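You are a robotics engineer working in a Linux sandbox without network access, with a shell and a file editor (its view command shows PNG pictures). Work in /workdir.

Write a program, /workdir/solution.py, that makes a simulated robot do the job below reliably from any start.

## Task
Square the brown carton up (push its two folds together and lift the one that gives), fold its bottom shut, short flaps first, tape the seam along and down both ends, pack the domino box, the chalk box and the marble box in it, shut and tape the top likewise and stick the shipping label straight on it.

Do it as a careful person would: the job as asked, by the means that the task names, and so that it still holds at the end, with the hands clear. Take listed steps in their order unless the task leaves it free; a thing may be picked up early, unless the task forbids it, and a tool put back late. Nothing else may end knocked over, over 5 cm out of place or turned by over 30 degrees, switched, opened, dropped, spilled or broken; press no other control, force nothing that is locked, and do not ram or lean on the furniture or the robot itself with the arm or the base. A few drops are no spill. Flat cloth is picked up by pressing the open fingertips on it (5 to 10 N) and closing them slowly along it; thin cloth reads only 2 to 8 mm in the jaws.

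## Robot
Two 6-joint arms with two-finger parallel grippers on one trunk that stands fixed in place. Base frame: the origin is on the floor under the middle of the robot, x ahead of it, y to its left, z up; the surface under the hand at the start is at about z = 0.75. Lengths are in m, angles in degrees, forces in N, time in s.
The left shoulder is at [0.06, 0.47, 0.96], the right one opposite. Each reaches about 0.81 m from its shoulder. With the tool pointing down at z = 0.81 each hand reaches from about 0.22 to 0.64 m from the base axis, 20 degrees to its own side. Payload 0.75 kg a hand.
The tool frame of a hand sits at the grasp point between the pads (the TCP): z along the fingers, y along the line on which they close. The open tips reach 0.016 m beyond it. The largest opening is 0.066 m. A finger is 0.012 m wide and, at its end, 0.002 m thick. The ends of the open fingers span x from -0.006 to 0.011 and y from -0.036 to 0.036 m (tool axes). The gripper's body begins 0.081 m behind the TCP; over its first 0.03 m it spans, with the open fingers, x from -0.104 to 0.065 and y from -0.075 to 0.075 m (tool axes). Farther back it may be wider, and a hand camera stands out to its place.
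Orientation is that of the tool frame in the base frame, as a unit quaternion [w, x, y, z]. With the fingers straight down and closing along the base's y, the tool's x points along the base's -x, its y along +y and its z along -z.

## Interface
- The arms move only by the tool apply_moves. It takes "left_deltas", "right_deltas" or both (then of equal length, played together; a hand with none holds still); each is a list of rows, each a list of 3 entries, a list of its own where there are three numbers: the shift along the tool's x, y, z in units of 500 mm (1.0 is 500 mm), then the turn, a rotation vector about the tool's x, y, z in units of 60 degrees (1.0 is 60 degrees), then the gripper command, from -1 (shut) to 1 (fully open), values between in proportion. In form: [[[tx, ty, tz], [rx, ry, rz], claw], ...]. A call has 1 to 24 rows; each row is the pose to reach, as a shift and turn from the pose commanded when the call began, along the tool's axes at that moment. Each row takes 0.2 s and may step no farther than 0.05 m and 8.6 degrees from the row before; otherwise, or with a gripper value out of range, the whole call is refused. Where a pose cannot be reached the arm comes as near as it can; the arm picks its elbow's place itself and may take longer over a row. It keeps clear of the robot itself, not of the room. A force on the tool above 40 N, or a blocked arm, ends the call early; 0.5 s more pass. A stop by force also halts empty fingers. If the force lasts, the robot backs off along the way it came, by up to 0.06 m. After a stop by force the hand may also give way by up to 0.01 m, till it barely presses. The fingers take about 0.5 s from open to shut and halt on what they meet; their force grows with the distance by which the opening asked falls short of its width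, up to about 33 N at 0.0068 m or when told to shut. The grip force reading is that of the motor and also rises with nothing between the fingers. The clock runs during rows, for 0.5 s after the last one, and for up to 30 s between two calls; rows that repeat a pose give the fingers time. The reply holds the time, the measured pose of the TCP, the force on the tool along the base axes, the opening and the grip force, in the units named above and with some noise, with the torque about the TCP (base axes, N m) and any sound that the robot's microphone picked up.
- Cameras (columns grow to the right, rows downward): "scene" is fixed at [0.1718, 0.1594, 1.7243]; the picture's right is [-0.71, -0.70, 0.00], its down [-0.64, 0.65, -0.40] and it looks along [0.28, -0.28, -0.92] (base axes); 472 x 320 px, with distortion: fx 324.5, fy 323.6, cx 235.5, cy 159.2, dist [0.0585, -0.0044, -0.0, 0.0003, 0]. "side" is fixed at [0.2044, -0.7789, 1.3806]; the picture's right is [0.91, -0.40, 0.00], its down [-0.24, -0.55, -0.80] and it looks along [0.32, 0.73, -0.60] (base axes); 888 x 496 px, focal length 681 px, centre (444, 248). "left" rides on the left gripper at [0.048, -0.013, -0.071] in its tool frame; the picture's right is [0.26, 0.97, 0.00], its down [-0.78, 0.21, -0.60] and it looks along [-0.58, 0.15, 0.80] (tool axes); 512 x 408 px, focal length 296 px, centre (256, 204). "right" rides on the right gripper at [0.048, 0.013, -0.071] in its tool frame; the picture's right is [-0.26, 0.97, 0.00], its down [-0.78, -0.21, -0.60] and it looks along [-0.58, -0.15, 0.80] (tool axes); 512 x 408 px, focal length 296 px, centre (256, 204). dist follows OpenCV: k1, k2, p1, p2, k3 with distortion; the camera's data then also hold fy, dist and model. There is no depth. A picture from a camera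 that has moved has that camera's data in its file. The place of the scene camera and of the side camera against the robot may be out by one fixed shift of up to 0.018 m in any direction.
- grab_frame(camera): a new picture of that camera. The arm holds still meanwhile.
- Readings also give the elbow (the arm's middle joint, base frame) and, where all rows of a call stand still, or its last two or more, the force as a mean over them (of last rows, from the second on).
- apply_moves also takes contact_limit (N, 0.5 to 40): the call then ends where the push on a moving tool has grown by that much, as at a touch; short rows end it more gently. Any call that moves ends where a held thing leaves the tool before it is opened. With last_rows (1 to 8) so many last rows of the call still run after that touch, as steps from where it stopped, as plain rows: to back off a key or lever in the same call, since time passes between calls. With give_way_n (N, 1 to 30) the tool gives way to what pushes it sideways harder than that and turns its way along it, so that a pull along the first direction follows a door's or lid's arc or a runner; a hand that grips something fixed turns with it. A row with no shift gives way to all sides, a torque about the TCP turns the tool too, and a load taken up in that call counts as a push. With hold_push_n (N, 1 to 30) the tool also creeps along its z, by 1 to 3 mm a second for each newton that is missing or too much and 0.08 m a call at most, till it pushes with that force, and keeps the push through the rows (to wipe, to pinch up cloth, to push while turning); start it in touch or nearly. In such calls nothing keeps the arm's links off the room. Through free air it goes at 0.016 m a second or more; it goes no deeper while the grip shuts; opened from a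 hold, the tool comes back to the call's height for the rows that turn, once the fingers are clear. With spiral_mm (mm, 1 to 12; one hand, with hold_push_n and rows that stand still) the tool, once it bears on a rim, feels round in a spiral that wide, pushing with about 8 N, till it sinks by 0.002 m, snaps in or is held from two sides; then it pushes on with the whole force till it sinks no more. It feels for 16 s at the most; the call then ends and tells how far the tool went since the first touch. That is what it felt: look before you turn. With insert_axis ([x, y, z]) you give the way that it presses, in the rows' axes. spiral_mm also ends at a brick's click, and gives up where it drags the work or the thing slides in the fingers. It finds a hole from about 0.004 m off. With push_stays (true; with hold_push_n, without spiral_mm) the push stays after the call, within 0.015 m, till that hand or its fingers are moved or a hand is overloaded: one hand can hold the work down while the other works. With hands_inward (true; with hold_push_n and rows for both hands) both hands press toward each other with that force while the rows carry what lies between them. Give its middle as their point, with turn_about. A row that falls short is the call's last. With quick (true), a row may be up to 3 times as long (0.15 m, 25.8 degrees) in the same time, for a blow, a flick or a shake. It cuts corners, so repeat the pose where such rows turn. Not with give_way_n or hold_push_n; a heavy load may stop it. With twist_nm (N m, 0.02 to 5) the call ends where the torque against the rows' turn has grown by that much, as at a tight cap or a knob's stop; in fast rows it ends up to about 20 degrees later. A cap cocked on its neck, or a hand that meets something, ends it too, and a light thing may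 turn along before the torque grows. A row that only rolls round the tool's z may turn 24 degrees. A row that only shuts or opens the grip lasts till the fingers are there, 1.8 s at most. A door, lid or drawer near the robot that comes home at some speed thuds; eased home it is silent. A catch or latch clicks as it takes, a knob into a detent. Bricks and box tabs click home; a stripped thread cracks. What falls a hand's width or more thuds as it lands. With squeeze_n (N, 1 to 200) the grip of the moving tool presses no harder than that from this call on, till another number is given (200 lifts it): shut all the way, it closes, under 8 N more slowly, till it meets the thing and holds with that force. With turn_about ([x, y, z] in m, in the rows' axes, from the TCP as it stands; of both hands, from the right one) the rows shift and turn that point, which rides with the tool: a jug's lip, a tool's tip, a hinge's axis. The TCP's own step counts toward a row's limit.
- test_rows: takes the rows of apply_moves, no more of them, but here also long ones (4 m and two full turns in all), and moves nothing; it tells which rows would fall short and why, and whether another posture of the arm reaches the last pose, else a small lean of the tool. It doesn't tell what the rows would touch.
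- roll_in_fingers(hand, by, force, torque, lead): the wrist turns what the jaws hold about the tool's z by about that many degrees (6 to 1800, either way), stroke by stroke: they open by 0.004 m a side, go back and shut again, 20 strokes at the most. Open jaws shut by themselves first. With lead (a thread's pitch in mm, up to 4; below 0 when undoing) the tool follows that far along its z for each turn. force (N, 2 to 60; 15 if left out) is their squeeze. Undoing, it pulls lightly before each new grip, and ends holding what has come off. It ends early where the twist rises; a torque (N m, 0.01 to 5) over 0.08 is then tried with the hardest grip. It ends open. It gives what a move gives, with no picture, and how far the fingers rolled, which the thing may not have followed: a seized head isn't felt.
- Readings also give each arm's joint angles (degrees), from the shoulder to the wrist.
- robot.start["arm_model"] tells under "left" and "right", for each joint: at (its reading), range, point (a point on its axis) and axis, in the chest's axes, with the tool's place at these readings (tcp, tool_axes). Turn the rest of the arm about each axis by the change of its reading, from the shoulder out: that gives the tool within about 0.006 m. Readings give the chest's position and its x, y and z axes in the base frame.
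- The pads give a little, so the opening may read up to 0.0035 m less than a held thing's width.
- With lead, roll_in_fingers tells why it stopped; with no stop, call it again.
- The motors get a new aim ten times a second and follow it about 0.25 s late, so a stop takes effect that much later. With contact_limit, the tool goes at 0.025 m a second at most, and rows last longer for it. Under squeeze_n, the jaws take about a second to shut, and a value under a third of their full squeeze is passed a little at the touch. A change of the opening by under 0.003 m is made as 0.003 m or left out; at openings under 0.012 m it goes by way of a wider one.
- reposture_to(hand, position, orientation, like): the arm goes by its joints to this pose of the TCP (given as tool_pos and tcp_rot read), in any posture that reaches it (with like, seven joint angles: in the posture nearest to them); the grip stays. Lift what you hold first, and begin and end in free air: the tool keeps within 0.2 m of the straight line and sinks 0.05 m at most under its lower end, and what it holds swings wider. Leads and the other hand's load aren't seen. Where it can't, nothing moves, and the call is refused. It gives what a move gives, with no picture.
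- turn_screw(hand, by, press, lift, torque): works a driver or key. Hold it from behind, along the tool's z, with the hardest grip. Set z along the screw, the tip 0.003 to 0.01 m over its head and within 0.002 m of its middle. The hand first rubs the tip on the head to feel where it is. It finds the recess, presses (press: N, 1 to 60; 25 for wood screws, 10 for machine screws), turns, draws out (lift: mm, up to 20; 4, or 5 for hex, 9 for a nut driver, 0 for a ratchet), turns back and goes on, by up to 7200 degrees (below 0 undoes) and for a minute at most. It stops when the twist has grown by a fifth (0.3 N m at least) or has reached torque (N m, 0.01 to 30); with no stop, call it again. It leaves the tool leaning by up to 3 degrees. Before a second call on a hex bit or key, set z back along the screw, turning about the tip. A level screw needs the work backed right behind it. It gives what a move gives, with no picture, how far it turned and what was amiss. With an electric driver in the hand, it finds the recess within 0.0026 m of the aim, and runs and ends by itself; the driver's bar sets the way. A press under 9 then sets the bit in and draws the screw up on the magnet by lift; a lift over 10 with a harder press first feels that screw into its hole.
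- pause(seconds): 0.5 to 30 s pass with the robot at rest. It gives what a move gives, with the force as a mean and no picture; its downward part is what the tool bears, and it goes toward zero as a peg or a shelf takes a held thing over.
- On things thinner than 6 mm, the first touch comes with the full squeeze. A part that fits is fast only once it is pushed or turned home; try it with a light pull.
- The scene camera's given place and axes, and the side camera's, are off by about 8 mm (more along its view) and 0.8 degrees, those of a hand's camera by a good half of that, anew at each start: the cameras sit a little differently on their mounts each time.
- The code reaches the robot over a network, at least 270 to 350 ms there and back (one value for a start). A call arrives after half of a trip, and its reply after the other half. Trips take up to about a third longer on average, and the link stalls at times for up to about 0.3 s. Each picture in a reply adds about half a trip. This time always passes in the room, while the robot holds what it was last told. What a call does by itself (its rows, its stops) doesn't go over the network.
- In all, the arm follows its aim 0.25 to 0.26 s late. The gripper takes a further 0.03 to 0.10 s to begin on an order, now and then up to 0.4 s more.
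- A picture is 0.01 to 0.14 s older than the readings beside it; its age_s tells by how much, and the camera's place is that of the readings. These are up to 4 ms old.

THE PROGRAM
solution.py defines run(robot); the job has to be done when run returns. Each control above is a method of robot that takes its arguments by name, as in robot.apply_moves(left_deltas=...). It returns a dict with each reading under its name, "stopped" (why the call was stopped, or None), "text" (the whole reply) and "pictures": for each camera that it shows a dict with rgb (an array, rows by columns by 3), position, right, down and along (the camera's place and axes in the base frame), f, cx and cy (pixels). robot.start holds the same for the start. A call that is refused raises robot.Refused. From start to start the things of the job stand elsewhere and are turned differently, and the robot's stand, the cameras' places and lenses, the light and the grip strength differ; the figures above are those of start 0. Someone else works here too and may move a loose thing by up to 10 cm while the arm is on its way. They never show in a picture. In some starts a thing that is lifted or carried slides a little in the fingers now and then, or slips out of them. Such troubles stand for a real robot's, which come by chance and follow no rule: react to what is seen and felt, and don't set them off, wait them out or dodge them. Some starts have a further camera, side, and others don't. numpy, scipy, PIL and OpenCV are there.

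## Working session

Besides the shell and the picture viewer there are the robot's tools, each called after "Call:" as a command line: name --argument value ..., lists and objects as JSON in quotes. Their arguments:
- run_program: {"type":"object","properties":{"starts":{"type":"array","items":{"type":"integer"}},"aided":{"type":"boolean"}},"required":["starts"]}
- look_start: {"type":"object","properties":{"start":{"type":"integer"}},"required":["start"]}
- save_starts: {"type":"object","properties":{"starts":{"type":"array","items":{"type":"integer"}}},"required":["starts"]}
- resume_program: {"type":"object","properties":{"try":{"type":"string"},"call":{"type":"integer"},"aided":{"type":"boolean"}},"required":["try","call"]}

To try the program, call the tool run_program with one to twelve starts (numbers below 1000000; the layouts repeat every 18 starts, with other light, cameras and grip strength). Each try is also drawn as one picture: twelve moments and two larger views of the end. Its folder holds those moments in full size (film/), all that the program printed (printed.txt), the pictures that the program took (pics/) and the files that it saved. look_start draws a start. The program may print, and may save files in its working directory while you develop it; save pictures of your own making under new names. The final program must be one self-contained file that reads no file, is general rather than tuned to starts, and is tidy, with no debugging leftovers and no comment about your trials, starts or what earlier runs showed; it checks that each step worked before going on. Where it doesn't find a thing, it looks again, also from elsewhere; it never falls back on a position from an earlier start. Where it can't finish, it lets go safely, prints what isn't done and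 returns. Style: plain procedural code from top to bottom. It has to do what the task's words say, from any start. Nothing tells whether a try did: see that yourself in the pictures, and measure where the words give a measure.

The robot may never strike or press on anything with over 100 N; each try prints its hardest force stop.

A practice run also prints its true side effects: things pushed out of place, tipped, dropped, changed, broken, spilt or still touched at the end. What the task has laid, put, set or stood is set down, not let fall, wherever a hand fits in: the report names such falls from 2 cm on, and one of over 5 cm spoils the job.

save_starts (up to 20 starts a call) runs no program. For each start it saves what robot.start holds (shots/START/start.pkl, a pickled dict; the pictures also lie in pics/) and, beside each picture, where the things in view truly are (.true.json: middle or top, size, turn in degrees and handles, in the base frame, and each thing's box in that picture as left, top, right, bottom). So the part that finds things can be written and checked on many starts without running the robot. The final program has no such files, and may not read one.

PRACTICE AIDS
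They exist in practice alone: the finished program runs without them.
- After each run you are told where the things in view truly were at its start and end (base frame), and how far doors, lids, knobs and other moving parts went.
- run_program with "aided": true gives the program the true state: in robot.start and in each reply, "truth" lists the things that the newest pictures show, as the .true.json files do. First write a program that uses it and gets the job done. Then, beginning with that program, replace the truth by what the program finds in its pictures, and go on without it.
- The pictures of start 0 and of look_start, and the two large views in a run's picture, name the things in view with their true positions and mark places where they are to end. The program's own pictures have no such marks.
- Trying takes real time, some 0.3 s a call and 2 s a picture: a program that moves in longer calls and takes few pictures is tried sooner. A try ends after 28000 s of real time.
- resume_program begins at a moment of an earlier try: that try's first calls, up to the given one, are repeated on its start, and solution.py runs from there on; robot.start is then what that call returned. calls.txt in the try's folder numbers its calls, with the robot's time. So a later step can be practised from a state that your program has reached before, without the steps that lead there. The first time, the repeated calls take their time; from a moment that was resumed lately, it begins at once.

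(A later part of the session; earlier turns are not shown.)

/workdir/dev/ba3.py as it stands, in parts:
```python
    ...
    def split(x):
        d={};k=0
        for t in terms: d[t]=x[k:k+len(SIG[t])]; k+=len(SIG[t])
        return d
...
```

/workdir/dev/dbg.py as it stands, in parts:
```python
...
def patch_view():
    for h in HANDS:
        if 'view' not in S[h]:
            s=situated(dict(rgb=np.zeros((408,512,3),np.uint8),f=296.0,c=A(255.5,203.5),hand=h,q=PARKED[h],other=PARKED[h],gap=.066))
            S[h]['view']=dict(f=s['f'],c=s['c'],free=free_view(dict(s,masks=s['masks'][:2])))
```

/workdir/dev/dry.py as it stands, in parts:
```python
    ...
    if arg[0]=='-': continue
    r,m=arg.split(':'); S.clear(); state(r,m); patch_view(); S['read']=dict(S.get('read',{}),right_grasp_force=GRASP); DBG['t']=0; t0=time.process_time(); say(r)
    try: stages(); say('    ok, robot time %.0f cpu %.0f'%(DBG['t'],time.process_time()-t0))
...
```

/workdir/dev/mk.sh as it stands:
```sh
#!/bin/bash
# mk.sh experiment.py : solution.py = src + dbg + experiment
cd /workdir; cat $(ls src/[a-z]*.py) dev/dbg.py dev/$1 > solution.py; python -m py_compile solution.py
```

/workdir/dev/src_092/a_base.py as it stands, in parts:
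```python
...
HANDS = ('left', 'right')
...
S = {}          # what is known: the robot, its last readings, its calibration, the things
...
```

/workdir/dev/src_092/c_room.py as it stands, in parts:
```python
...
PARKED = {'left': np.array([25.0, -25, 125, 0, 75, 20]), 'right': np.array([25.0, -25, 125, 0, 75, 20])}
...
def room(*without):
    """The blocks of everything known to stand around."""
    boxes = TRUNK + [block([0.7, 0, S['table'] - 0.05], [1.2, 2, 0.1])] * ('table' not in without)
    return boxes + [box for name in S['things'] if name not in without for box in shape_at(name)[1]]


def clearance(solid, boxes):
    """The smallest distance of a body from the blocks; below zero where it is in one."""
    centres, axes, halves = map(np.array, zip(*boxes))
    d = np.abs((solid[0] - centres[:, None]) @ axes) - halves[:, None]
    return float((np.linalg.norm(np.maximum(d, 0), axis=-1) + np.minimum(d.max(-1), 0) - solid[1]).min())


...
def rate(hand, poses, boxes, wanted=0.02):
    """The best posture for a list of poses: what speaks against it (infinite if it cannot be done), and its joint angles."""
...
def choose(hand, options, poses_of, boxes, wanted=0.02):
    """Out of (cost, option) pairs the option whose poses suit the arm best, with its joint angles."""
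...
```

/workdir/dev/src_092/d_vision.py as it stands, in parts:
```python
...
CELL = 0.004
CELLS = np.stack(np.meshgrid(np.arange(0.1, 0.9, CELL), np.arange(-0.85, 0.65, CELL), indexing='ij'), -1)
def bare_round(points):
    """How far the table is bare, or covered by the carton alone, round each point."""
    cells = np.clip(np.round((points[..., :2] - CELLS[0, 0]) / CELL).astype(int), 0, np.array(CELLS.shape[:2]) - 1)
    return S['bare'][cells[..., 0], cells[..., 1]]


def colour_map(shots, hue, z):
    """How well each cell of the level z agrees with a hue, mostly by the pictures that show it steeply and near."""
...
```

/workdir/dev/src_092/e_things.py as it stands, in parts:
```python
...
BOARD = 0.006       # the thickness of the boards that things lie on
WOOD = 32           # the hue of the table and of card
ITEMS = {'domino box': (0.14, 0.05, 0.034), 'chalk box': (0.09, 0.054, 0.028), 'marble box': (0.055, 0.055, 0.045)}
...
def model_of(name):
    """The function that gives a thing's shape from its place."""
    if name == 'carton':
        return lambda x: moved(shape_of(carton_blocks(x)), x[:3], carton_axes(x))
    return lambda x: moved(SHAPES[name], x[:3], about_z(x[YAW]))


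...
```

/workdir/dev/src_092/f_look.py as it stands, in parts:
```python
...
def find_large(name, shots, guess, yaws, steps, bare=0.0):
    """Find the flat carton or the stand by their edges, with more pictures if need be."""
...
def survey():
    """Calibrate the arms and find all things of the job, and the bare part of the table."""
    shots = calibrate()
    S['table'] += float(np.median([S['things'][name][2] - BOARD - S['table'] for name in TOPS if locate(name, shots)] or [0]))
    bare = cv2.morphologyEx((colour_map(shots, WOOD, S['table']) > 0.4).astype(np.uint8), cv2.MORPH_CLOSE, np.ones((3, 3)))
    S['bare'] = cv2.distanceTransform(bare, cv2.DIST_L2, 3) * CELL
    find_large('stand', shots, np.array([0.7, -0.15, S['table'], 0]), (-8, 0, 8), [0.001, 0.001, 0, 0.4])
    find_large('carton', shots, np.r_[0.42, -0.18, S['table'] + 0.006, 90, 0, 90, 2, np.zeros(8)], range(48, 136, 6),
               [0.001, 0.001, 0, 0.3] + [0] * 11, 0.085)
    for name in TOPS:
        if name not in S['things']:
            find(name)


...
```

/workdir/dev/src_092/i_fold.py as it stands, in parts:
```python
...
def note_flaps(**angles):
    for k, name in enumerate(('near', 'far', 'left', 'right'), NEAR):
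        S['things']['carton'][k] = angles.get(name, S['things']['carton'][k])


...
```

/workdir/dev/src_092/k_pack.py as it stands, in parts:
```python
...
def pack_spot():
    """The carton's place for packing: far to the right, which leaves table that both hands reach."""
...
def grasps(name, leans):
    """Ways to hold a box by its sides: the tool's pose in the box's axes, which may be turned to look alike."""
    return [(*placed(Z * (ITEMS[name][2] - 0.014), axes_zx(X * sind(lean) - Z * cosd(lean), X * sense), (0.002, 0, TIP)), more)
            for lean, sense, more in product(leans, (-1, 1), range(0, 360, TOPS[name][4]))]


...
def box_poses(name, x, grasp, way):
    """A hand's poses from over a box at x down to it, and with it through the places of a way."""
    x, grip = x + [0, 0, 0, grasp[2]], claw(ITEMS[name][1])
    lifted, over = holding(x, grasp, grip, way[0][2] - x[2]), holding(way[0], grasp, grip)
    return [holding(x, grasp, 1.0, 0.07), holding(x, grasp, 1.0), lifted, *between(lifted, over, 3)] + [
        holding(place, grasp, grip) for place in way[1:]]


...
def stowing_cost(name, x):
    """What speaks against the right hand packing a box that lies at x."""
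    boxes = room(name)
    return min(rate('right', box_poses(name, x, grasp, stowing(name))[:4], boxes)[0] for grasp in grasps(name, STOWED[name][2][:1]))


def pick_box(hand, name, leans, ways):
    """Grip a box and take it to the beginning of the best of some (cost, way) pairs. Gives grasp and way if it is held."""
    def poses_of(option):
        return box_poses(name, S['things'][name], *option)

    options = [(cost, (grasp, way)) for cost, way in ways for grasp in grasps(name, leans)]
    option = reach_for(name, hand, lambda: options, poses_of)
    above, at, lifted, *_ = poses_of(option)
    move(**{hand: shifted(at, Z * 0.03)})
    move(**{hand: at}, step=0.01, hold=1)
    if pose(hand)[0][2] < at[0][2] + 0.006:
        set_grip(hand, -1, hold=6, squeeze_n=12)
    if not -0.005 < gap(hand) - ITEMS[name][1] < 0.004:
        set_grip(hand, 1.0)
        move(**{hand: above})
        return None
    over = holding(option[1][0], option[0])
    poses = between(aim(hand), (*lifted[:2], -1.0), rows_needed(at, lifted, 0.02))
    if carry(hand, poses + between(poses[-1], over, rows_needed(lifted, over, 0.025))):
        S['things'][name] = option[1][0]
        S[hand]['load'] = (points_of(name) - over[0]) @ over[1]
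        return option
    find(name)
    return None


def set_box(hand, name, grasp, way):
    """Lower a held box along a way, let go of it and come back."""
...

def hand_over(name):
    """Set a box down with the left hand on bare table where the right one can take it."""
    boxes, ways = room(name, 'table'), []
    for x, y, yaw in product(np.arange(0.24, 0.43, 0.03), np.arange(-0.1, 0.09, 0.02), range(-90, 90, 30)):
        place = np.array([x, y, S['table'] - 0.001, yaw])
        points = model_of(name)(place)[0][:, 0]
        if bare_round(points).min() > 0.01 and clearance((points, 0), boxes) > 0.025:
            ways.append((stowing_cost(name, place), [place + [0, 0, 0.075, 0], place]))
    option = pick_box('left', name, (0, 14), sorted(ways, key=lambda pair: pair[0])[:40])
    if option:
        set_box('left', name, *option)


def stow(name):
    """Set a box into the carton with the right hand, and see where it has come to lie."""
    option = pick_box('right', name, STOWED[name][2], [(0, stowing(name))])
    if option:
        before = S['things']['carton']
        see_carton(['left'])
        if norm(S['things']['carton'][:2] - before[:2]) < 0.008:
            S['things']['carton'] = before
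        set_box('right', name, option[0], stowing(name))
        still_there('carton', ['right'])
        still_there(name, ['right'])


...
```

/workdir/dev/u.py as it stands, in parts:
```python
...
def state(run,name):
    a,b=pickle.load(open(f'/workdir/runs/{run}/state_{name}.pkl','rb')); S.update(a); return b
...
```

View /workdir/v/a.png

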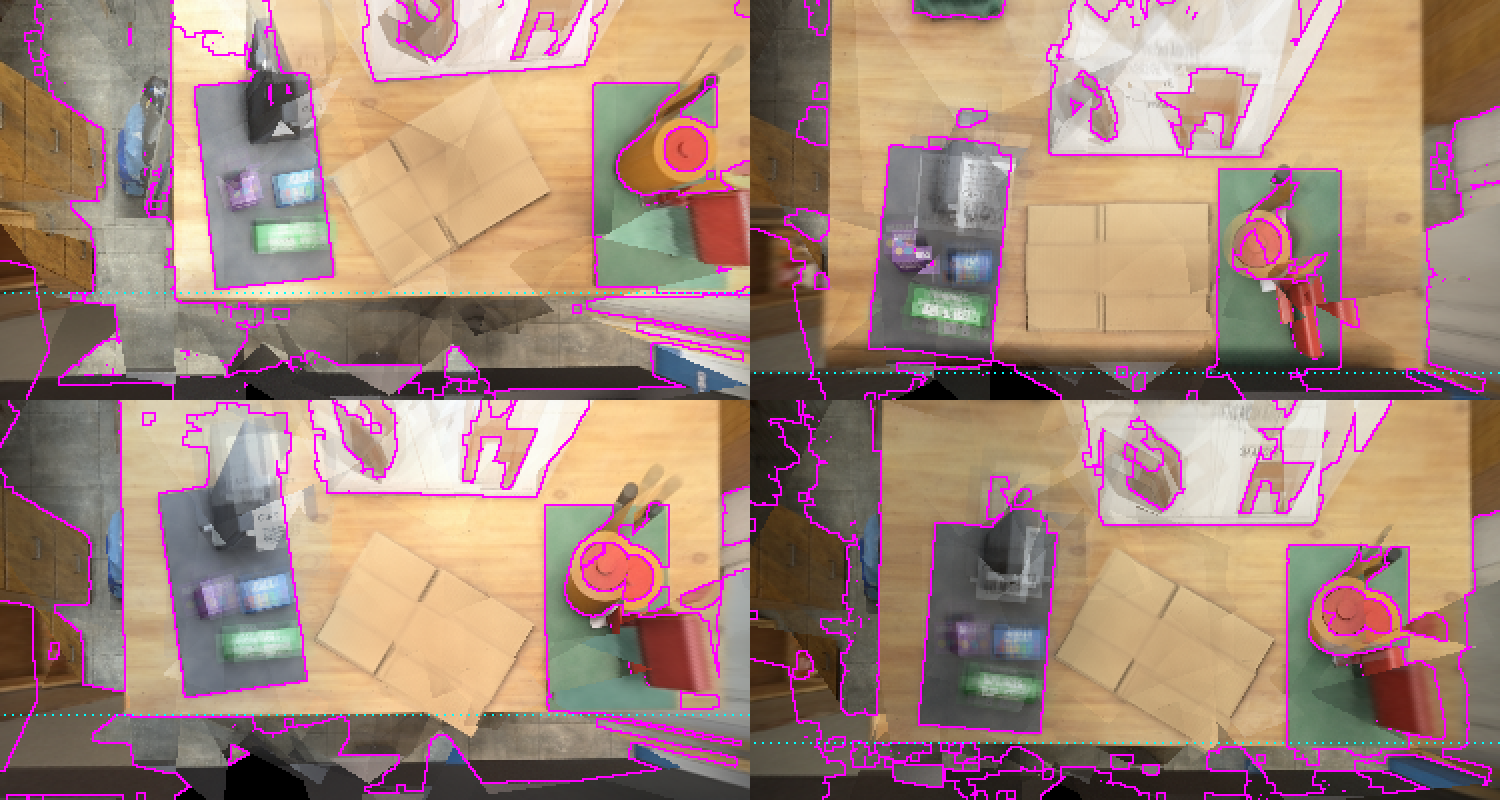

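```bash
cd /workdir && grep -n "def work_spot" -A8 src/*.py && python - <<'EOF'
s=open('src/f_look.py').read()
old=s[s.index("    bare = cv2.morphologyEx"):s.index("    find_large('carton'")]
new='''    find_large('stand', shots, np.array([0.7, -0.15, S['table'], 0]), (-8, 0, 8), [0.001, 0.001, 0, 0.4])
    bare = (colour_map(shots, WOOD, S['table']) > 0.4) & (CELLS[..., 0] > S['things']['stand'][0] - TABLE_BEFORE_STAND)
    S['bare'] = cv2.distanceTransform(cv2.morphologyEx(bare.astype(np.uint8), cv2.MORPH_CLOSE, np.ones((3, 3))), cv2.DIST_L2, 3) * CELL
'''
s=s.replace(old,new); open('src/f_look.py','w').write(s)
s=open('src/e_things.py').read()
s=s.replace("WOOD = 32 ","TABLE_BEFORE_STAND = 0.44       # how far the table reaches toward the robot from the leaflet's stand\nWOOD = 32 "); open('src/e_things.py','w').write(s)
s=open('src/k_pack.py').read()
s=s.replace("np.arange(0.24, 0.43, 0.03)","np.arange(0.24, 0.49, 0.03)"); open('src/k_pack.py','w').write(s)
EOF
grep -n "bare_round\|0\.435" src/*.py; tail -9 dev/e56.py > /tmp/tail.txt; cat /tmp/tail.txt | head -3; tail -8 dev/e56.py > dev/whole_tail.py; cat dev/full.py dev/whole_tail.py > dev/e56.py; cat dev/e64.py | tail -20; (python dev/dry.py e64.py 087_start23:survey1 087_start22:survey1 2>&1 | cut -c1-160 | tail -30); cat src/g_square.py
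```

```text
src/g_square.py:11:def work_spot():
src/g_square.py-12-    """Where the carton is worked on: clear of the robot's base, and on the table in front of the stand."""
src/g_square.py-13-    return np.array([max(0.395, S['things']['stand'][0] - 0.335), -0.16, S['table']])
src/g_square.py-14-
src/g_square.py-15-
src/g_square.py-16-def lying(foot, yaw, angle):
src/g_square.py-17-    """The place of the carton that lies on the long wall whose middle is at `foot`."""
src/g_square.py-18-    middle = foot - heading(yaw) * WIDE * cosd(angle) + Z * (CARD + WIDE * sind(angle))
src/g_square.py-19-    return np.r_[middle, yaw, 0, 90, angle, np.zeros(8)]
src/d_vision.py:113:    grid = grid[bare_round(guess[:3] + grid) >= bare] if bare else grid
src/d_vision.py:140:def bare_round(points):
src/g_square.py:90:        return stance + 5 * ramp(bare_round(ends).min(), 0.025, 0) ** 2 + (place is not x) * (bother + 6 * norm(place[:2] - x[:2]))
src/k_pack.py:13:    x[1] -= max([far for far in np.arange(0, 0.101, 0.01) if bare_round(side - Y * far).min() > 0.012] or [0])
src/k_pack.py:112:        if bare_round(points).min() > 0.01 and clearance((points, 0), boxes) > 0.025:
logged('see_carton',cstate)
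def _wrap(step):
    def g():
def stages():
    DBG['worst']={}
    for n,s in STEPS[1:]: s()
    say('   ',{k:(round(v[0]),v[1]) for k,v in DBG['worst'].items() if v[0]<12})
087_start23
      end view: slant 64 azimuth -180 dist 0.36 [ 99.   4. 130. -42.  93.  41.]
      end view: slant 64 azimuth -180 dist 0.36 [ 98.   7. 125. -42.  94.  39.]
       left domino box [  0.3    -0.04    0.752 -90.   ] lean 0 camera 1
       right domino box [ 0.38  -0.26   0.759  0.   ] lean 0 camera -1
       left chalk box [  0.27   -0.06    0.752 -90.   ] lean 14 camera 1
       right chalk box [ 0.377 -0.26   0.793  0.   ] lean 0 camera -1
       left marble box [  0.27   -0.04    0.752 -90.   ] lean 14 camera -1
       right marble box [ 0.486 -0.26   0.759  0.   ] lean 27 camera -1
    {'lim': (9, 'overbend:205'), 'r:trunk': (8, 'carry_carton:60'), 'l:label': (1, 'set_grip:342')}
    ok, robot time 983 cpu 21
087_start22
      end view: slant 64 azimuth -180 dist 0.36 [ 96.  12. 118. -45.  96.  37.]
      end view: slant 64 azimuth -180 dist 0.36 [112.   5. 152. -87.  82. -84.]
       left domino box [  0.3    -0.04    0.752 -90.   ] lean 0 camera 1
       right domino box [ 0.363 -0.26   0.759  0.   ] lean 0 camera -1
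       left chalk box [ 0.3   -0.04   0.752 60.   ] lean 0 camera -1
       right chalk box [ 0.36  -0.26   0.793  0.   ] lean 0 camera -1
       left marble box [  0.39   -0.04    0.752 -60.   ] lean 14 camera -1
       right marble box [ 0.468 -0.26   0.759  0.   ] lean 22 camera 1
    {'r:trunk': (10, 'carry_carton:60'), 'l:label': (1, 'set_grip:342')}
    ok, robot time 986 cpu 25


# ---------------------------------------------------------------- squaring the carton up

CORNER = {'left': np.array([-0.003, 0, TIP]), 'right': np.array([0.008, 0, TIP])}      # the tips' edges that face each other
# Lean and slant at which the left tip stands on the table with its foremost corner between the carton's layers.
STANCES = ((16, 0), (17, 12), (18, 24), (20, 36))
GRASPS = [(16 * abs(aside) + 0.02 * slant, (aside, lean, slant)) for lean, slant in STANCES for aside in (0, 0.02, -0.02, 0.035)]


def work_spot():
    """Where the carton is worked on: clear of the robot's base, and on the table in front of the stand."""
    return np.array([max(0.395, S['things']['stand'][0] - 0.335), -0.16, S['table']])


def lying(foot, yaw, angle):
    """The place of the carton that lies on the long wall whose middle is at `foot`."""
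    middle = foot - heading(yaw) * WIDE * cosd(angle) + Z * (CARD + WIDE * sind(angle))
    return np.r_[middle, yaw, 0, 90, angle, np.zeros(8)]


def foot_of(x):
    return np.r_[(x[:3] + heading(x[YAW]) * WIDE * cosd(x[SHEAR]))[:2], S['table']]


def on_fold(hand, foot, yaw, angle, grasp, out=0.0, up=0.0, force=0.0, rock=0.0):
    """A hand's pose on its fold of the lying carton. The left one presses along the table, the right one toward it.

    At first the left tip stands on the table and meets the fold between its layers, while the right one leans over it."""
    u, (aside, lean, slant) = heading(yaw), grasp
    foot = foot - np.cross(u, Z) * aside
    if hand == 'left':
        lean += rock + (47 - lean) * ramp(angle, 45, 84)
        R = turn(u * -slant * ramp(angle, 84, 45)) @ axes_zx(-Z * cosd(lean) - u * sind(lean), u)
        point = foot + u * (LONG + out + 0.002 * ramp(angle, 40, 70)) + Z * (0.0026 + 0.003 * ramp(angle, 24, 34) + 0.005 * ramp(angle, 45, 84) + up)
        return (*placed(point, R, CORNER[hand]), -1.0, -u * force - Z * 4 * ramp(angle, 30, 20) * (up == 0))
    part, wall = ramp(angle, 30, 70), Z * sind(angle) - u * cosd(angle)
    lean = 8 + 20 * part
    point = foot - u * (LONG + out + 0.009 * part) + wall * 2 * WIDE + Z * (0.001 * part - 0.001 + up)
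    push = force * unit(u * LONG - wall * WIDE) - wall * force * ramp(angle, 60, 82) * ramp(angle, 160, 100)
    return (*placed(point, axes_zx(-u * sind(lean) - Z * cosd(lean), u), CORNER[hand]), claw(0.03), push)


def opening(x, angle, plan, **how):
    """Both hands' poses while the carton opens and is steered to the plan's goal, where it lies across the table."""
    goal, grasp = plan
    part = ramp(angle, max(x[SHEAR], 30), 80)
    yaw = x[YAW] + part * (90 - x[YAW])
    fold = (1 - part) * (foot_of(x) + heading(x[YAW]) * (LONG + 0.005)) + part * (goal + Y * LONG)
    return {hand: on_fold(hand, fold - heading(yaw) * LONG, yaw, angle, grasp, **how) for hand in HANDS}


def ready(x, plan, up):
    """Both hands' poses beside the folds."""
    return dict(left=opening(x, x[SHEAR], plan, up=up)['left'], right=opening(x, x[SHEAR], plan, up=up - 0.002, out=0.019)['right'])


def come_to_folds(plans, poses_of):
    """Set both hands beside the folds. Gives that one of some (cost, plan) pairs whose further poses suit the arms best."""
    for tries in range(4):
        x, boxes, best = S['things']['carton'], room('carton', 'table'), (np.inf, None, None)
        for price, plan in sorted(plans(x), key=lambda pair: pair[0]):
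            if price < best[0]:
                poses = [ready(x, plan, 0.07), ready(x, plan, 0), *poses_of(x, plan)]
                rated = {hand: rate(hand, [both[hand] for both in poses if hand in both], boxes, 0.012) for hand in HANDS}
                best = min(best, (price + rated['left'][0] + rated['right'][0], plan, rated), key=lambda entry: entry[0])
        _, plan, rated = best
        check(plan, 'the hands cannot get at the folds of the carton')
        for hand in HANDS:
            travel(hand, rated[hand][1][0], ready(x, plan, 0)[hand][2])
        if tries == 3 or still_there('carton', HANDS):
            break
    move(**ready(S['things']['carton'], plan, 0.012), step=0.02)
    move(**ready(S['things']['carton'], plan, 0), step=0.003, hold=1)
    return plan


def leave_folds(yaw):
    """Ease the push of both hands and take them outward and up, from wherever they stand."""
    for far, up, step in ((0.003, 0.001, 0.001), (0.01, 0.005, 0.005), (0.008, 0.06, 0.03)):
        move(**{hand: shifted(aim(hand), Z * up - SIDE[hand] * heading(yaw) * far) for hand in HANDS}, step=step)


def flat_spot(bother):
    """The place for the flat carton at which the left hand gets best at its fold, if it is worth the bother of sliding."""
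    def cost(place):
        ends = place[:3] + np.array(list(product((-0.185, 0.185), (0, 0.12), [0]))) @ about_z(place[YAW]).T
        stance = min(price + rate('left', [on_fold('left', foot_of(place), place[YAW], 2, grasp, rock=rock) for rock in (-3, 6)], boxes)[0]
                     for price, grasp in GRASPS)
        return stance + 5 * ramp(bare_round(ends).min(), 0.025, 0) ** 2 + (place is not x) * (bother + 6 * norm(place[:2] - x[:2]))

    x, boxes = S['things']['carton'], room('carton', 'table')
    return min([x] + [np.r_[work_spot()[0] + far, x[1] + aside, x[2], 90, x[PITCH:]]
                      for far in (-0.025, 0, 0.025) for aside in np.arange(-0.05, 0.031, 0.01)], key=cost)


def slide_flat(goal):
    """Hold the flat carton lightly by its folds and slide it to the goal."""
    plans = [(price + lean / 30, (goal[:3], (aside, lean, slant))) for price, (aside, _, slant) in GRASPS for lean in (0, 6, 12, 20)]
    plan = come_to_folds(lambda x: plans, lambda x, plan: [ready(goal, plan, 0)])
    x = S['things']['carton']
    move(**opening(x, 2.6, plan, force=1), step=0.003, hold=1)
    move(**opening(x, 4, plan, force=7), step=0.003, hold=1)
    sweep(lambda part: opening(x + (goal - x) * part, 4, plan, force=7), 0, 1, 0.06, hold=1)
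    S['things']['carton'] = np.r_[goal[:3] + Y * 0.006, goal[YAW:]]
    leave_folds(90)


def fold_distance(angle):
    return 2 * norm(X * LONG + heading(angle) * WIDE)


def tip_distance():
    left, right = (pose(hand)[0] + pose(hand)[1] @ CORNER[hand] for hand in HANDS)
    return norm(left - right)


def folds_give(x, plan, most):
    """Push the folds together, tip the left fingers over and lift the right fold. Whether the walls then part."""
    def spare(angle, force, rock, step):
        moved = move(**opening(x, angle, plan, force=force, rock=rock), step=step, hold=1)
        return tip_distance() - fold_distance(angle) if moved else np.nan

    if not all(-0.005 < spare(angle, force, 0, 0.003) < 0.016 for angle, force in ((2.6, 1), (4, 6), (6, 10), (7, 14), (8, 17))):
        return False
    first = spare(8, most, most - 13, 0.004) - 0.0015
    return all(-0.009 < spare(angle, force, rock, 0.003) - first < 0.0035 for angle, force, rock in ((15, 16, 4), (22, 14, 2), (28, 14, 0)))


def at_wall(foot, yaw, angle, aside, lean=50, out=0.002):
    """The left hand as a stop that keeps the lying carton from sliding, so high that the left wall can lean over it."""
    u = heading(yaw)
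    point = foot + u * (LONG + CARD / sind(angle) + out) - np.cross(u, Z) * aside + (Z * sind(angle) - u * cosd(angle)) * 0.062
    return (*placed(point + Z * 0.002, axes_zx(-Z * cosd(lean) - u * sind(lean), u), CORNER['left']), -1.0)


def leave_wall(yaw):
    back = shifted(aim('left'), -aim('left')[1][:, 2] * 0.045)
    follow(left=between(aim('left'), back, 4) + between(back, shifted(back, heading(yaw) * 0.04 + Z * 0.13), 4))


def open_carton(tries):
    """Push the folds together, lift the right one and take it on past square."""
    def plans(x):
        for far, aside in product((0, -0.03), (0, 0.025, -0.025, 0.05, -0.05)):
            goal = np.array([work_spot()[0] + 0.025 + far, (x[1] + work_spot()[1]) / 2 + aside, S['table']])
            bent = model_of('carton')(lying(goal, 90, 135))[0].mean(1)
            crowded = 6 * ramp(clearance((bent, 0), room('carton', 'table')), 0.03, -0.01) ** 2 + 8 * np.hypot(far, aside)
            yield from ((crowded + price, (goal, grasp)) for price, grasp in GRASPS)

    def poses_of(x, plan):
        return [opening(x, x[SHEAR], plan, rock=6), *(opening(x, angle, plan) for angle in (30, 45, 60, 72, 84)),
                dict(left=at_wall(plan[0], 90, 108, plan[1][0]), right=opening(x, 122, plan)['right'])]

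    def bent(angle, force=7.5, **how):
        return dict(right=on_fold('right', plan[0], 90, angle, plan[1], force=force, **how))

    spot = flat_spot(-0.8 if tries == 1 else 0.8)
    if spot is not S['things']['carton'] and spot[SHEAR] < 10:
        slide_flat(spot)
    plan = come_to_folds(plans, poses_of)
    x = S['things']['carton']
    if x[SHEAR] > 10:
        move(**opening(x, x[SHEAR], plan, force=3), step=0.003, hold=1)
    elif not folds_give(x, plan, min(20 + tries, 23)):
        return leave_folds(x[YAW])
    if not sweep(lambda angle: opening(x, angle, plan, force=14 - 8 * ramp(angle, 35, 80)), max(28, x[SHEAR]), 84, 3, hold=1):
        return leave_folds(x[YAW])
    S['things']['carton'] = lying(plan[0], 90, 72)
    shift('left', Y * 0.002 + Z * 0.012, step=0.004)
    move(left=at_wall(plan[0], 90, 84, plan[1][0]), step=0.008, hold=1)
    sweep(lambda angle: dict(bent(angle), left=at_wall(plan[0], 90, angle, plan[1][0])), 84, 108, 3, hold=1)
    leave_wall(90)
    sweep(bent, 108, 122, 3, hold=1)
    call('pause', seconds=4)
    sweep(lambda a: bent(a, 6 * ramp(a, 75, 122), up=0.012 * ramp(a, 110, 80), out=0.012 * ramp(a, 95, 65)), 122, 60, 5)
    shift('right', Z * 0.07)


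def on_top_fold(x, angle, sense, force=0.0, out=0.0, up=0.0):
    """The right hand astride the upper fold of the lying carton: one tip on its top, the other on its right wall."""
    u, high = heading(x[YAW]), 2 * WIDE * sind(angle) + CARD - 0.0125
    point = foot_of(x) - u * (LONG + CARD / sind(angle) + high * cosd(angle) / sind(angle) + out) + Z * (CARD + high + up)
    push = force * (u * 0.3 * ramp(angle, x[SHEAR], 100) * ramp(angle, 135, 105) - Z * np.interp(angle, (70, 92), (0.4, 1)))
    return (*placed(point, axes_zy(u * sind(18) - Z * cosd(18), u * sense), (0.0025, -0.02 * sense, TIP)), claw(0.04), push)


def overbend(goal):
    """Bend the walls on past square and hold them there, so that they spring back to square."""
    def poses_of(sense):
        x = S['things']['carton']
        return [on_top_fold(x, x[SHEAR], sense, 0, 0.012, 0.06)] + [on_top_fold(x, angle, sense) for angle in (x[SHEAR], 110, goal)]

    def stop(angle, stance, out=0.004):
        return at_wall(foot_of(x), x[YAW], angle, *stance, out)

    def bent(angle):
        return on_top_fold(x, angle, sense, 8 * ramp(angle, x[SHEAR] - 6, x[SHEAR] + 10))

    sense = reach_for('carton', 'right', lambda: [(0, 1), (0, -1)], poses_of)
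    x = S['things']['carton']
    stance = approach('left', [(aside, lean) for lean in (50, 60, 70) for aside in (0, -0.02, 0.02, 0.036)], lambda stance: [
        shifted(stop(x[SHEAR], stance, 0.02), Z * 0.05), stop(x[SHEAR], stance), stop(106, stance)])
    move(left=stop(x[SHEAR], stance, 0.012), right=on_top_fold(x, x[SHEAR], sense, 0, 0.012, 0.008), step=0.02)
    move(left=stop(x[SHEAR], stance), right=on_top_fold(x, x[SHEAR], sense, 0, 0.006), step=0.004)
    bending = sweep(lambda angle: dict(left=stop(angle, stance), right=bent(angle)), x[SHEAR], 106, 3.5, hold=1)
    leave_wall(x[YAW])
    if bending and sweep(lambda angle: dict(right=bent(angle)), 106, goal, 3.5, hold=1):
        call('pause', seconds=8)
        sweep(lambda angle: dict(right=on_top_fold(x, angle, sense, 6 * ramp(angle, goal - 35, goal), 0.008 * ramp(angle, 105, 90),
                                                   0.006 * ramp(angle, 115, 95))), goal, 88, 4)
        S['things']['carton'] = lying(foot_of(x), x[YAW], 90)
    shift('right', Z * 0.06)


def square_up():
    goal = 138
    for tries in range(9):
        if S['things']['carton'][SHEAR] < 55:
            open_carton(tries)
        else:
            overbend(goal)
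            goal += 3
        x = S['things']['carton']
        see_carton(shear=True, guesses=[lying(foot_of(x), x[YAW], angle) for angle in (2, 20, 38, 56, 74, 92)])
        x = S['things']['carton']
        if x[SHEAR] > 84:
            return
        S['things']['carton'] = lying(foot_of(x), x[YAW], x[SHEAR] if x[SHEAR] > 8 else 2)
    raise Failed('the carton does not come square')
```

```bash
cd /workdir && python - <<'EOF'
s=open('dev/dry.py').read()
s=s.replace("patch_view(); S['read']","patch_view(); S['bare']=np.minimum(S['bare'],np.maximum(CELLS[...,0]-S['things']['stand'][0]+TABLE_BEFORE_STAND,0)); S['read']")
open('dev/dry.py','w').write(s)
EOF
(python dev/dry.py e64.py 087_start23:survey1 2>&1 | cut -c1-160 | tail -30); bash dev/mk.sh e56.py
```

```text
087_start23
      end view: slant 64 azimuth -180 dist 0.36 [ 99.   4. 130. -42.  93.  41.]
      end view: slant 64 azimuth -180 dist 0.36 [ 98.   7. 125. -42.  94.  39.]
    FAILED [('fill', 12), ('pack', 149), ('hand_over', 114), ('pick_box', 18), ('pick_box', 74), ('reach_for', 148), ('choose', 106)] the left arm has no room o
```

```bash
cd /workdir && cat > dev/q14.py <<'EOF'
exec(open('/workdir/dev/u.py').read())
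import sys
for arg in sys.argv[1:]:
    S.clear(); state(*arg.split(':')); S['bare']=np.minimum(S['bare'],np.maximum(CELLS[...,0]-S['things']['stand'][0]+TABLE_BEFORE_STAND,0))
    S['things']['carton']=pack_spot(); note_flaps(left=-28,right=-28); S['read']={'left_finger_gap':.066,'right_finger_gap':.066}
    for h in HANDS: S[h]['aim']=PARKED[h]
    print(arg,S['things']['carton'][:2])
    for name in ITEMS:
        boxes, ways = room(name, 'table'), []
        for x, y, yaw in product(np.arange(0.24, 0.49, 0.03), np.arange(-0.12, 0.09, 0.02), range(-90, 90, 30)):
            place = np.array([x, y, S['table'] - 0.001, yaw]); points = model_of(name)(place)[0][:, 0]
            if bare_round(points).min() > 0.01 and clearance((points, 0), boxes) > 0.025:
                ways.append((stowing_cost(name, place), [place + [0, 0, 0.075, 0], place]))
        ways=[w for w in ways if w[0]<3]; out=[]
        for hand,lean in product(HANDS,(0,14,28,38)):
            try:
                o,w=choose(hand,[(c,(g,way)) for c,way in ways for g in grasps(name,[lean])],lambda o:box_poses(name,S['things'][name],*o),room(name)); out.append('%s%d:%.1f'%(hand[0],lean,rate(hand,box_poses(name,S['things'][name],*o),room(name))[0]+stowing_cost(name,o[1][-1])))
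            except Failed: pass
        print('  ',name,np.round(S['things'][name],2),'direct %.1f'%stowing_cost(name,S['things'][name]),len(ways),out); del S['things'][name]
EOF
python dev/q14.py 087_start23:survey1 087_start22:survey1 086_start0:survey1
```

```text
087_start23:survey1 [ 0.4122 -0.26  ]
   domino box [ 0.42  0.07  0.76 93.57] direct inf 2 ['l28:1.7', 'l38:2.2', 'r28:1.6', 'r38:1.6']
   chalk box [  0.51   0.06   0.76 100.56] direct inf 5 ['l28:3.6']
   marble box [ 0.51  0.17  0.76 14.08] direct inf 48 ['l14:0.3', 'l28:0.2', 'l38:0.3']
087_start22:survey1 [ 0.395 -0.26 ]
   domino box [ 0.41  0.13  0.76 94.78] direct inf 29 ['l0:0.4', 'l14:0.3', 'l28:0.4', 'l38:1.0']
   chalk box [  0.5    0.12   0.76 101.94] direct inf 51 ['l0:2.3', 'l14:3.2', 'l28:2.8']
   marble box [ 0.49  0.23  0.76 15.5 ] direct inf 164 ['l0:0.2', 'l14:0.2', 'l28:0.2', 'l38:0.2']
086_start0:survey1 [ 0.395 -0.26 ]
   domino box [ 0.32  0.15  0.76 82.39] direct inf 74 ['l0:0.2', 'l14:0.3', 'l28:0.4', 'l38:0.5', 'r28:0.7', 'r38:0.6']
   chalk box [ 0.41  0.11  0.76 89.26] direct inf 110 ['l0:2.2', 'l14:2.4', 'l28:2.7', 'r38:3.4']
   marble box [0.42 0.22 0.76 3.26] direct inf 264 ['l0:0.2', 'l14:0.2', 'l28:0.2', 'l38:0.2']
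```

```bash
cd /workdir && python - <<'EOF'
s=open('src/k_pack.py').read()
a=s.index("def hand_over"); b=s.index("def stow(")
s=s[:a]+'''def hand_over(name):
    """Set a box down with the left hand on bare table where the right one can take it."""
    boxes, places = room(name, 'table'), []
    for x, y, yaw in product(np.arange(0.24, 0.49, 0.015), np.arange(-0.12, 0.09, 0.01), range(-90, 90, 15)):
        place = np.array([x, y, S['table'] - 0.001, yaw])
        points = model_of(name)(place)[0][:, 0]
        if bare_round(points).min() > 0.01 and clearance((points, 0), boxes) > 0.025:
            places.append(place)
    places = np.random.default_rng(0).permutation(places)[:200]
    ways = [(stowing_cost(name, place), [place + [0, 0, 0.075, 0], place]) for place in places]
    option = pick_box('left', name, (0, 14, 28), [way for way in ways if way[0] < 2][:50])
    if option:
        set_box('left', name, *option)


'''+s[b:]
s=s.replace("options = [(cost, (grasp, way)) for cost, way in ways for grasp in grasps(name, leans)]","options = [(cost + lean / 200, (grasp, way)) for (cost, way), lean in product(ways, leans) for grasp in grasps(name, [lean])]")
open('src/k_pack.py','w').write(s)
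EOF
(python dev/dry.py e64.py 087_start23:survey1 086_start1:survey1 2>&1 | cut -c1-160 | tail -30) ; bash dev/mk.sh e56.py
```

```text
087_start23
      end view: slant 64 azimuth -180 dist 0.36 [ 99.   4. 130. -42.  93.  41.]
      end view: slant 64 azimuth -180 dist 0.36 [ 98.   7. 125. -42.  94.  39.]
       left domino box [ 0.39  -0.05   0.752  0.   ] lean 28 camera -1
       right domino box [ 0.38  -0.26   0.759  0.   ] lean 0 camera -1
       left chalk box [  0.42   -0.06    0.752 -15.   ] lean 28 camera -1
       right chalk box [ 0.377 -0.26   0.793  0.   ] lean 0 camera -1
       left marble box [  0.405  -0.06    0.752 -30.   ] lean 28 camera -1
       right marble box [ 0.486 -0.26   0.759  0.   ] lean 22 camera 1
    {'lim': (9, 'overbend:205'), 'l:domino box': (8, 'leave_folds:81'), 'r:trunk': (8, 'carry_carton:60'), 'l:label': (1, 'set_grip:342')}
    ok, robot time 974 cpu 25
086_start1
      end view: slant 64 azimuth -180 dist 0.36 [ 104.    3.  147.  -93.   69. -112.]
      end view: slant 64 azimuth -180 dist 0.36 [ 103.    5.  142.  -93.   68. -115.]
       left domino box [ 0.285  0.01   0.749 45.   ] lean 0 camera -1
       right domino box [ 0.363 -0.19   0.756  0.   ] lean 0 camera -1
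       left chalk box [ 0.3    0.01   0.749 45.   ] lean 0 camera 1
       right chalk box [ 0.36 -0.19  0.79  0.  ] lean 0 camera -1
       left marble box [ 0.315  0.03   0.749 30.   ] lean 0 camera -1
       right marble box [ 0.468 -0.19   0.756  0.   ] lean 27 camera -1
    {'lim': (12, 'reach_for:150'), 'l:label': (1, 'set_grip:342'), 'r:trunk': (8, 'carry_carton:60')}
    ok, robot time 977 cpu 22
```

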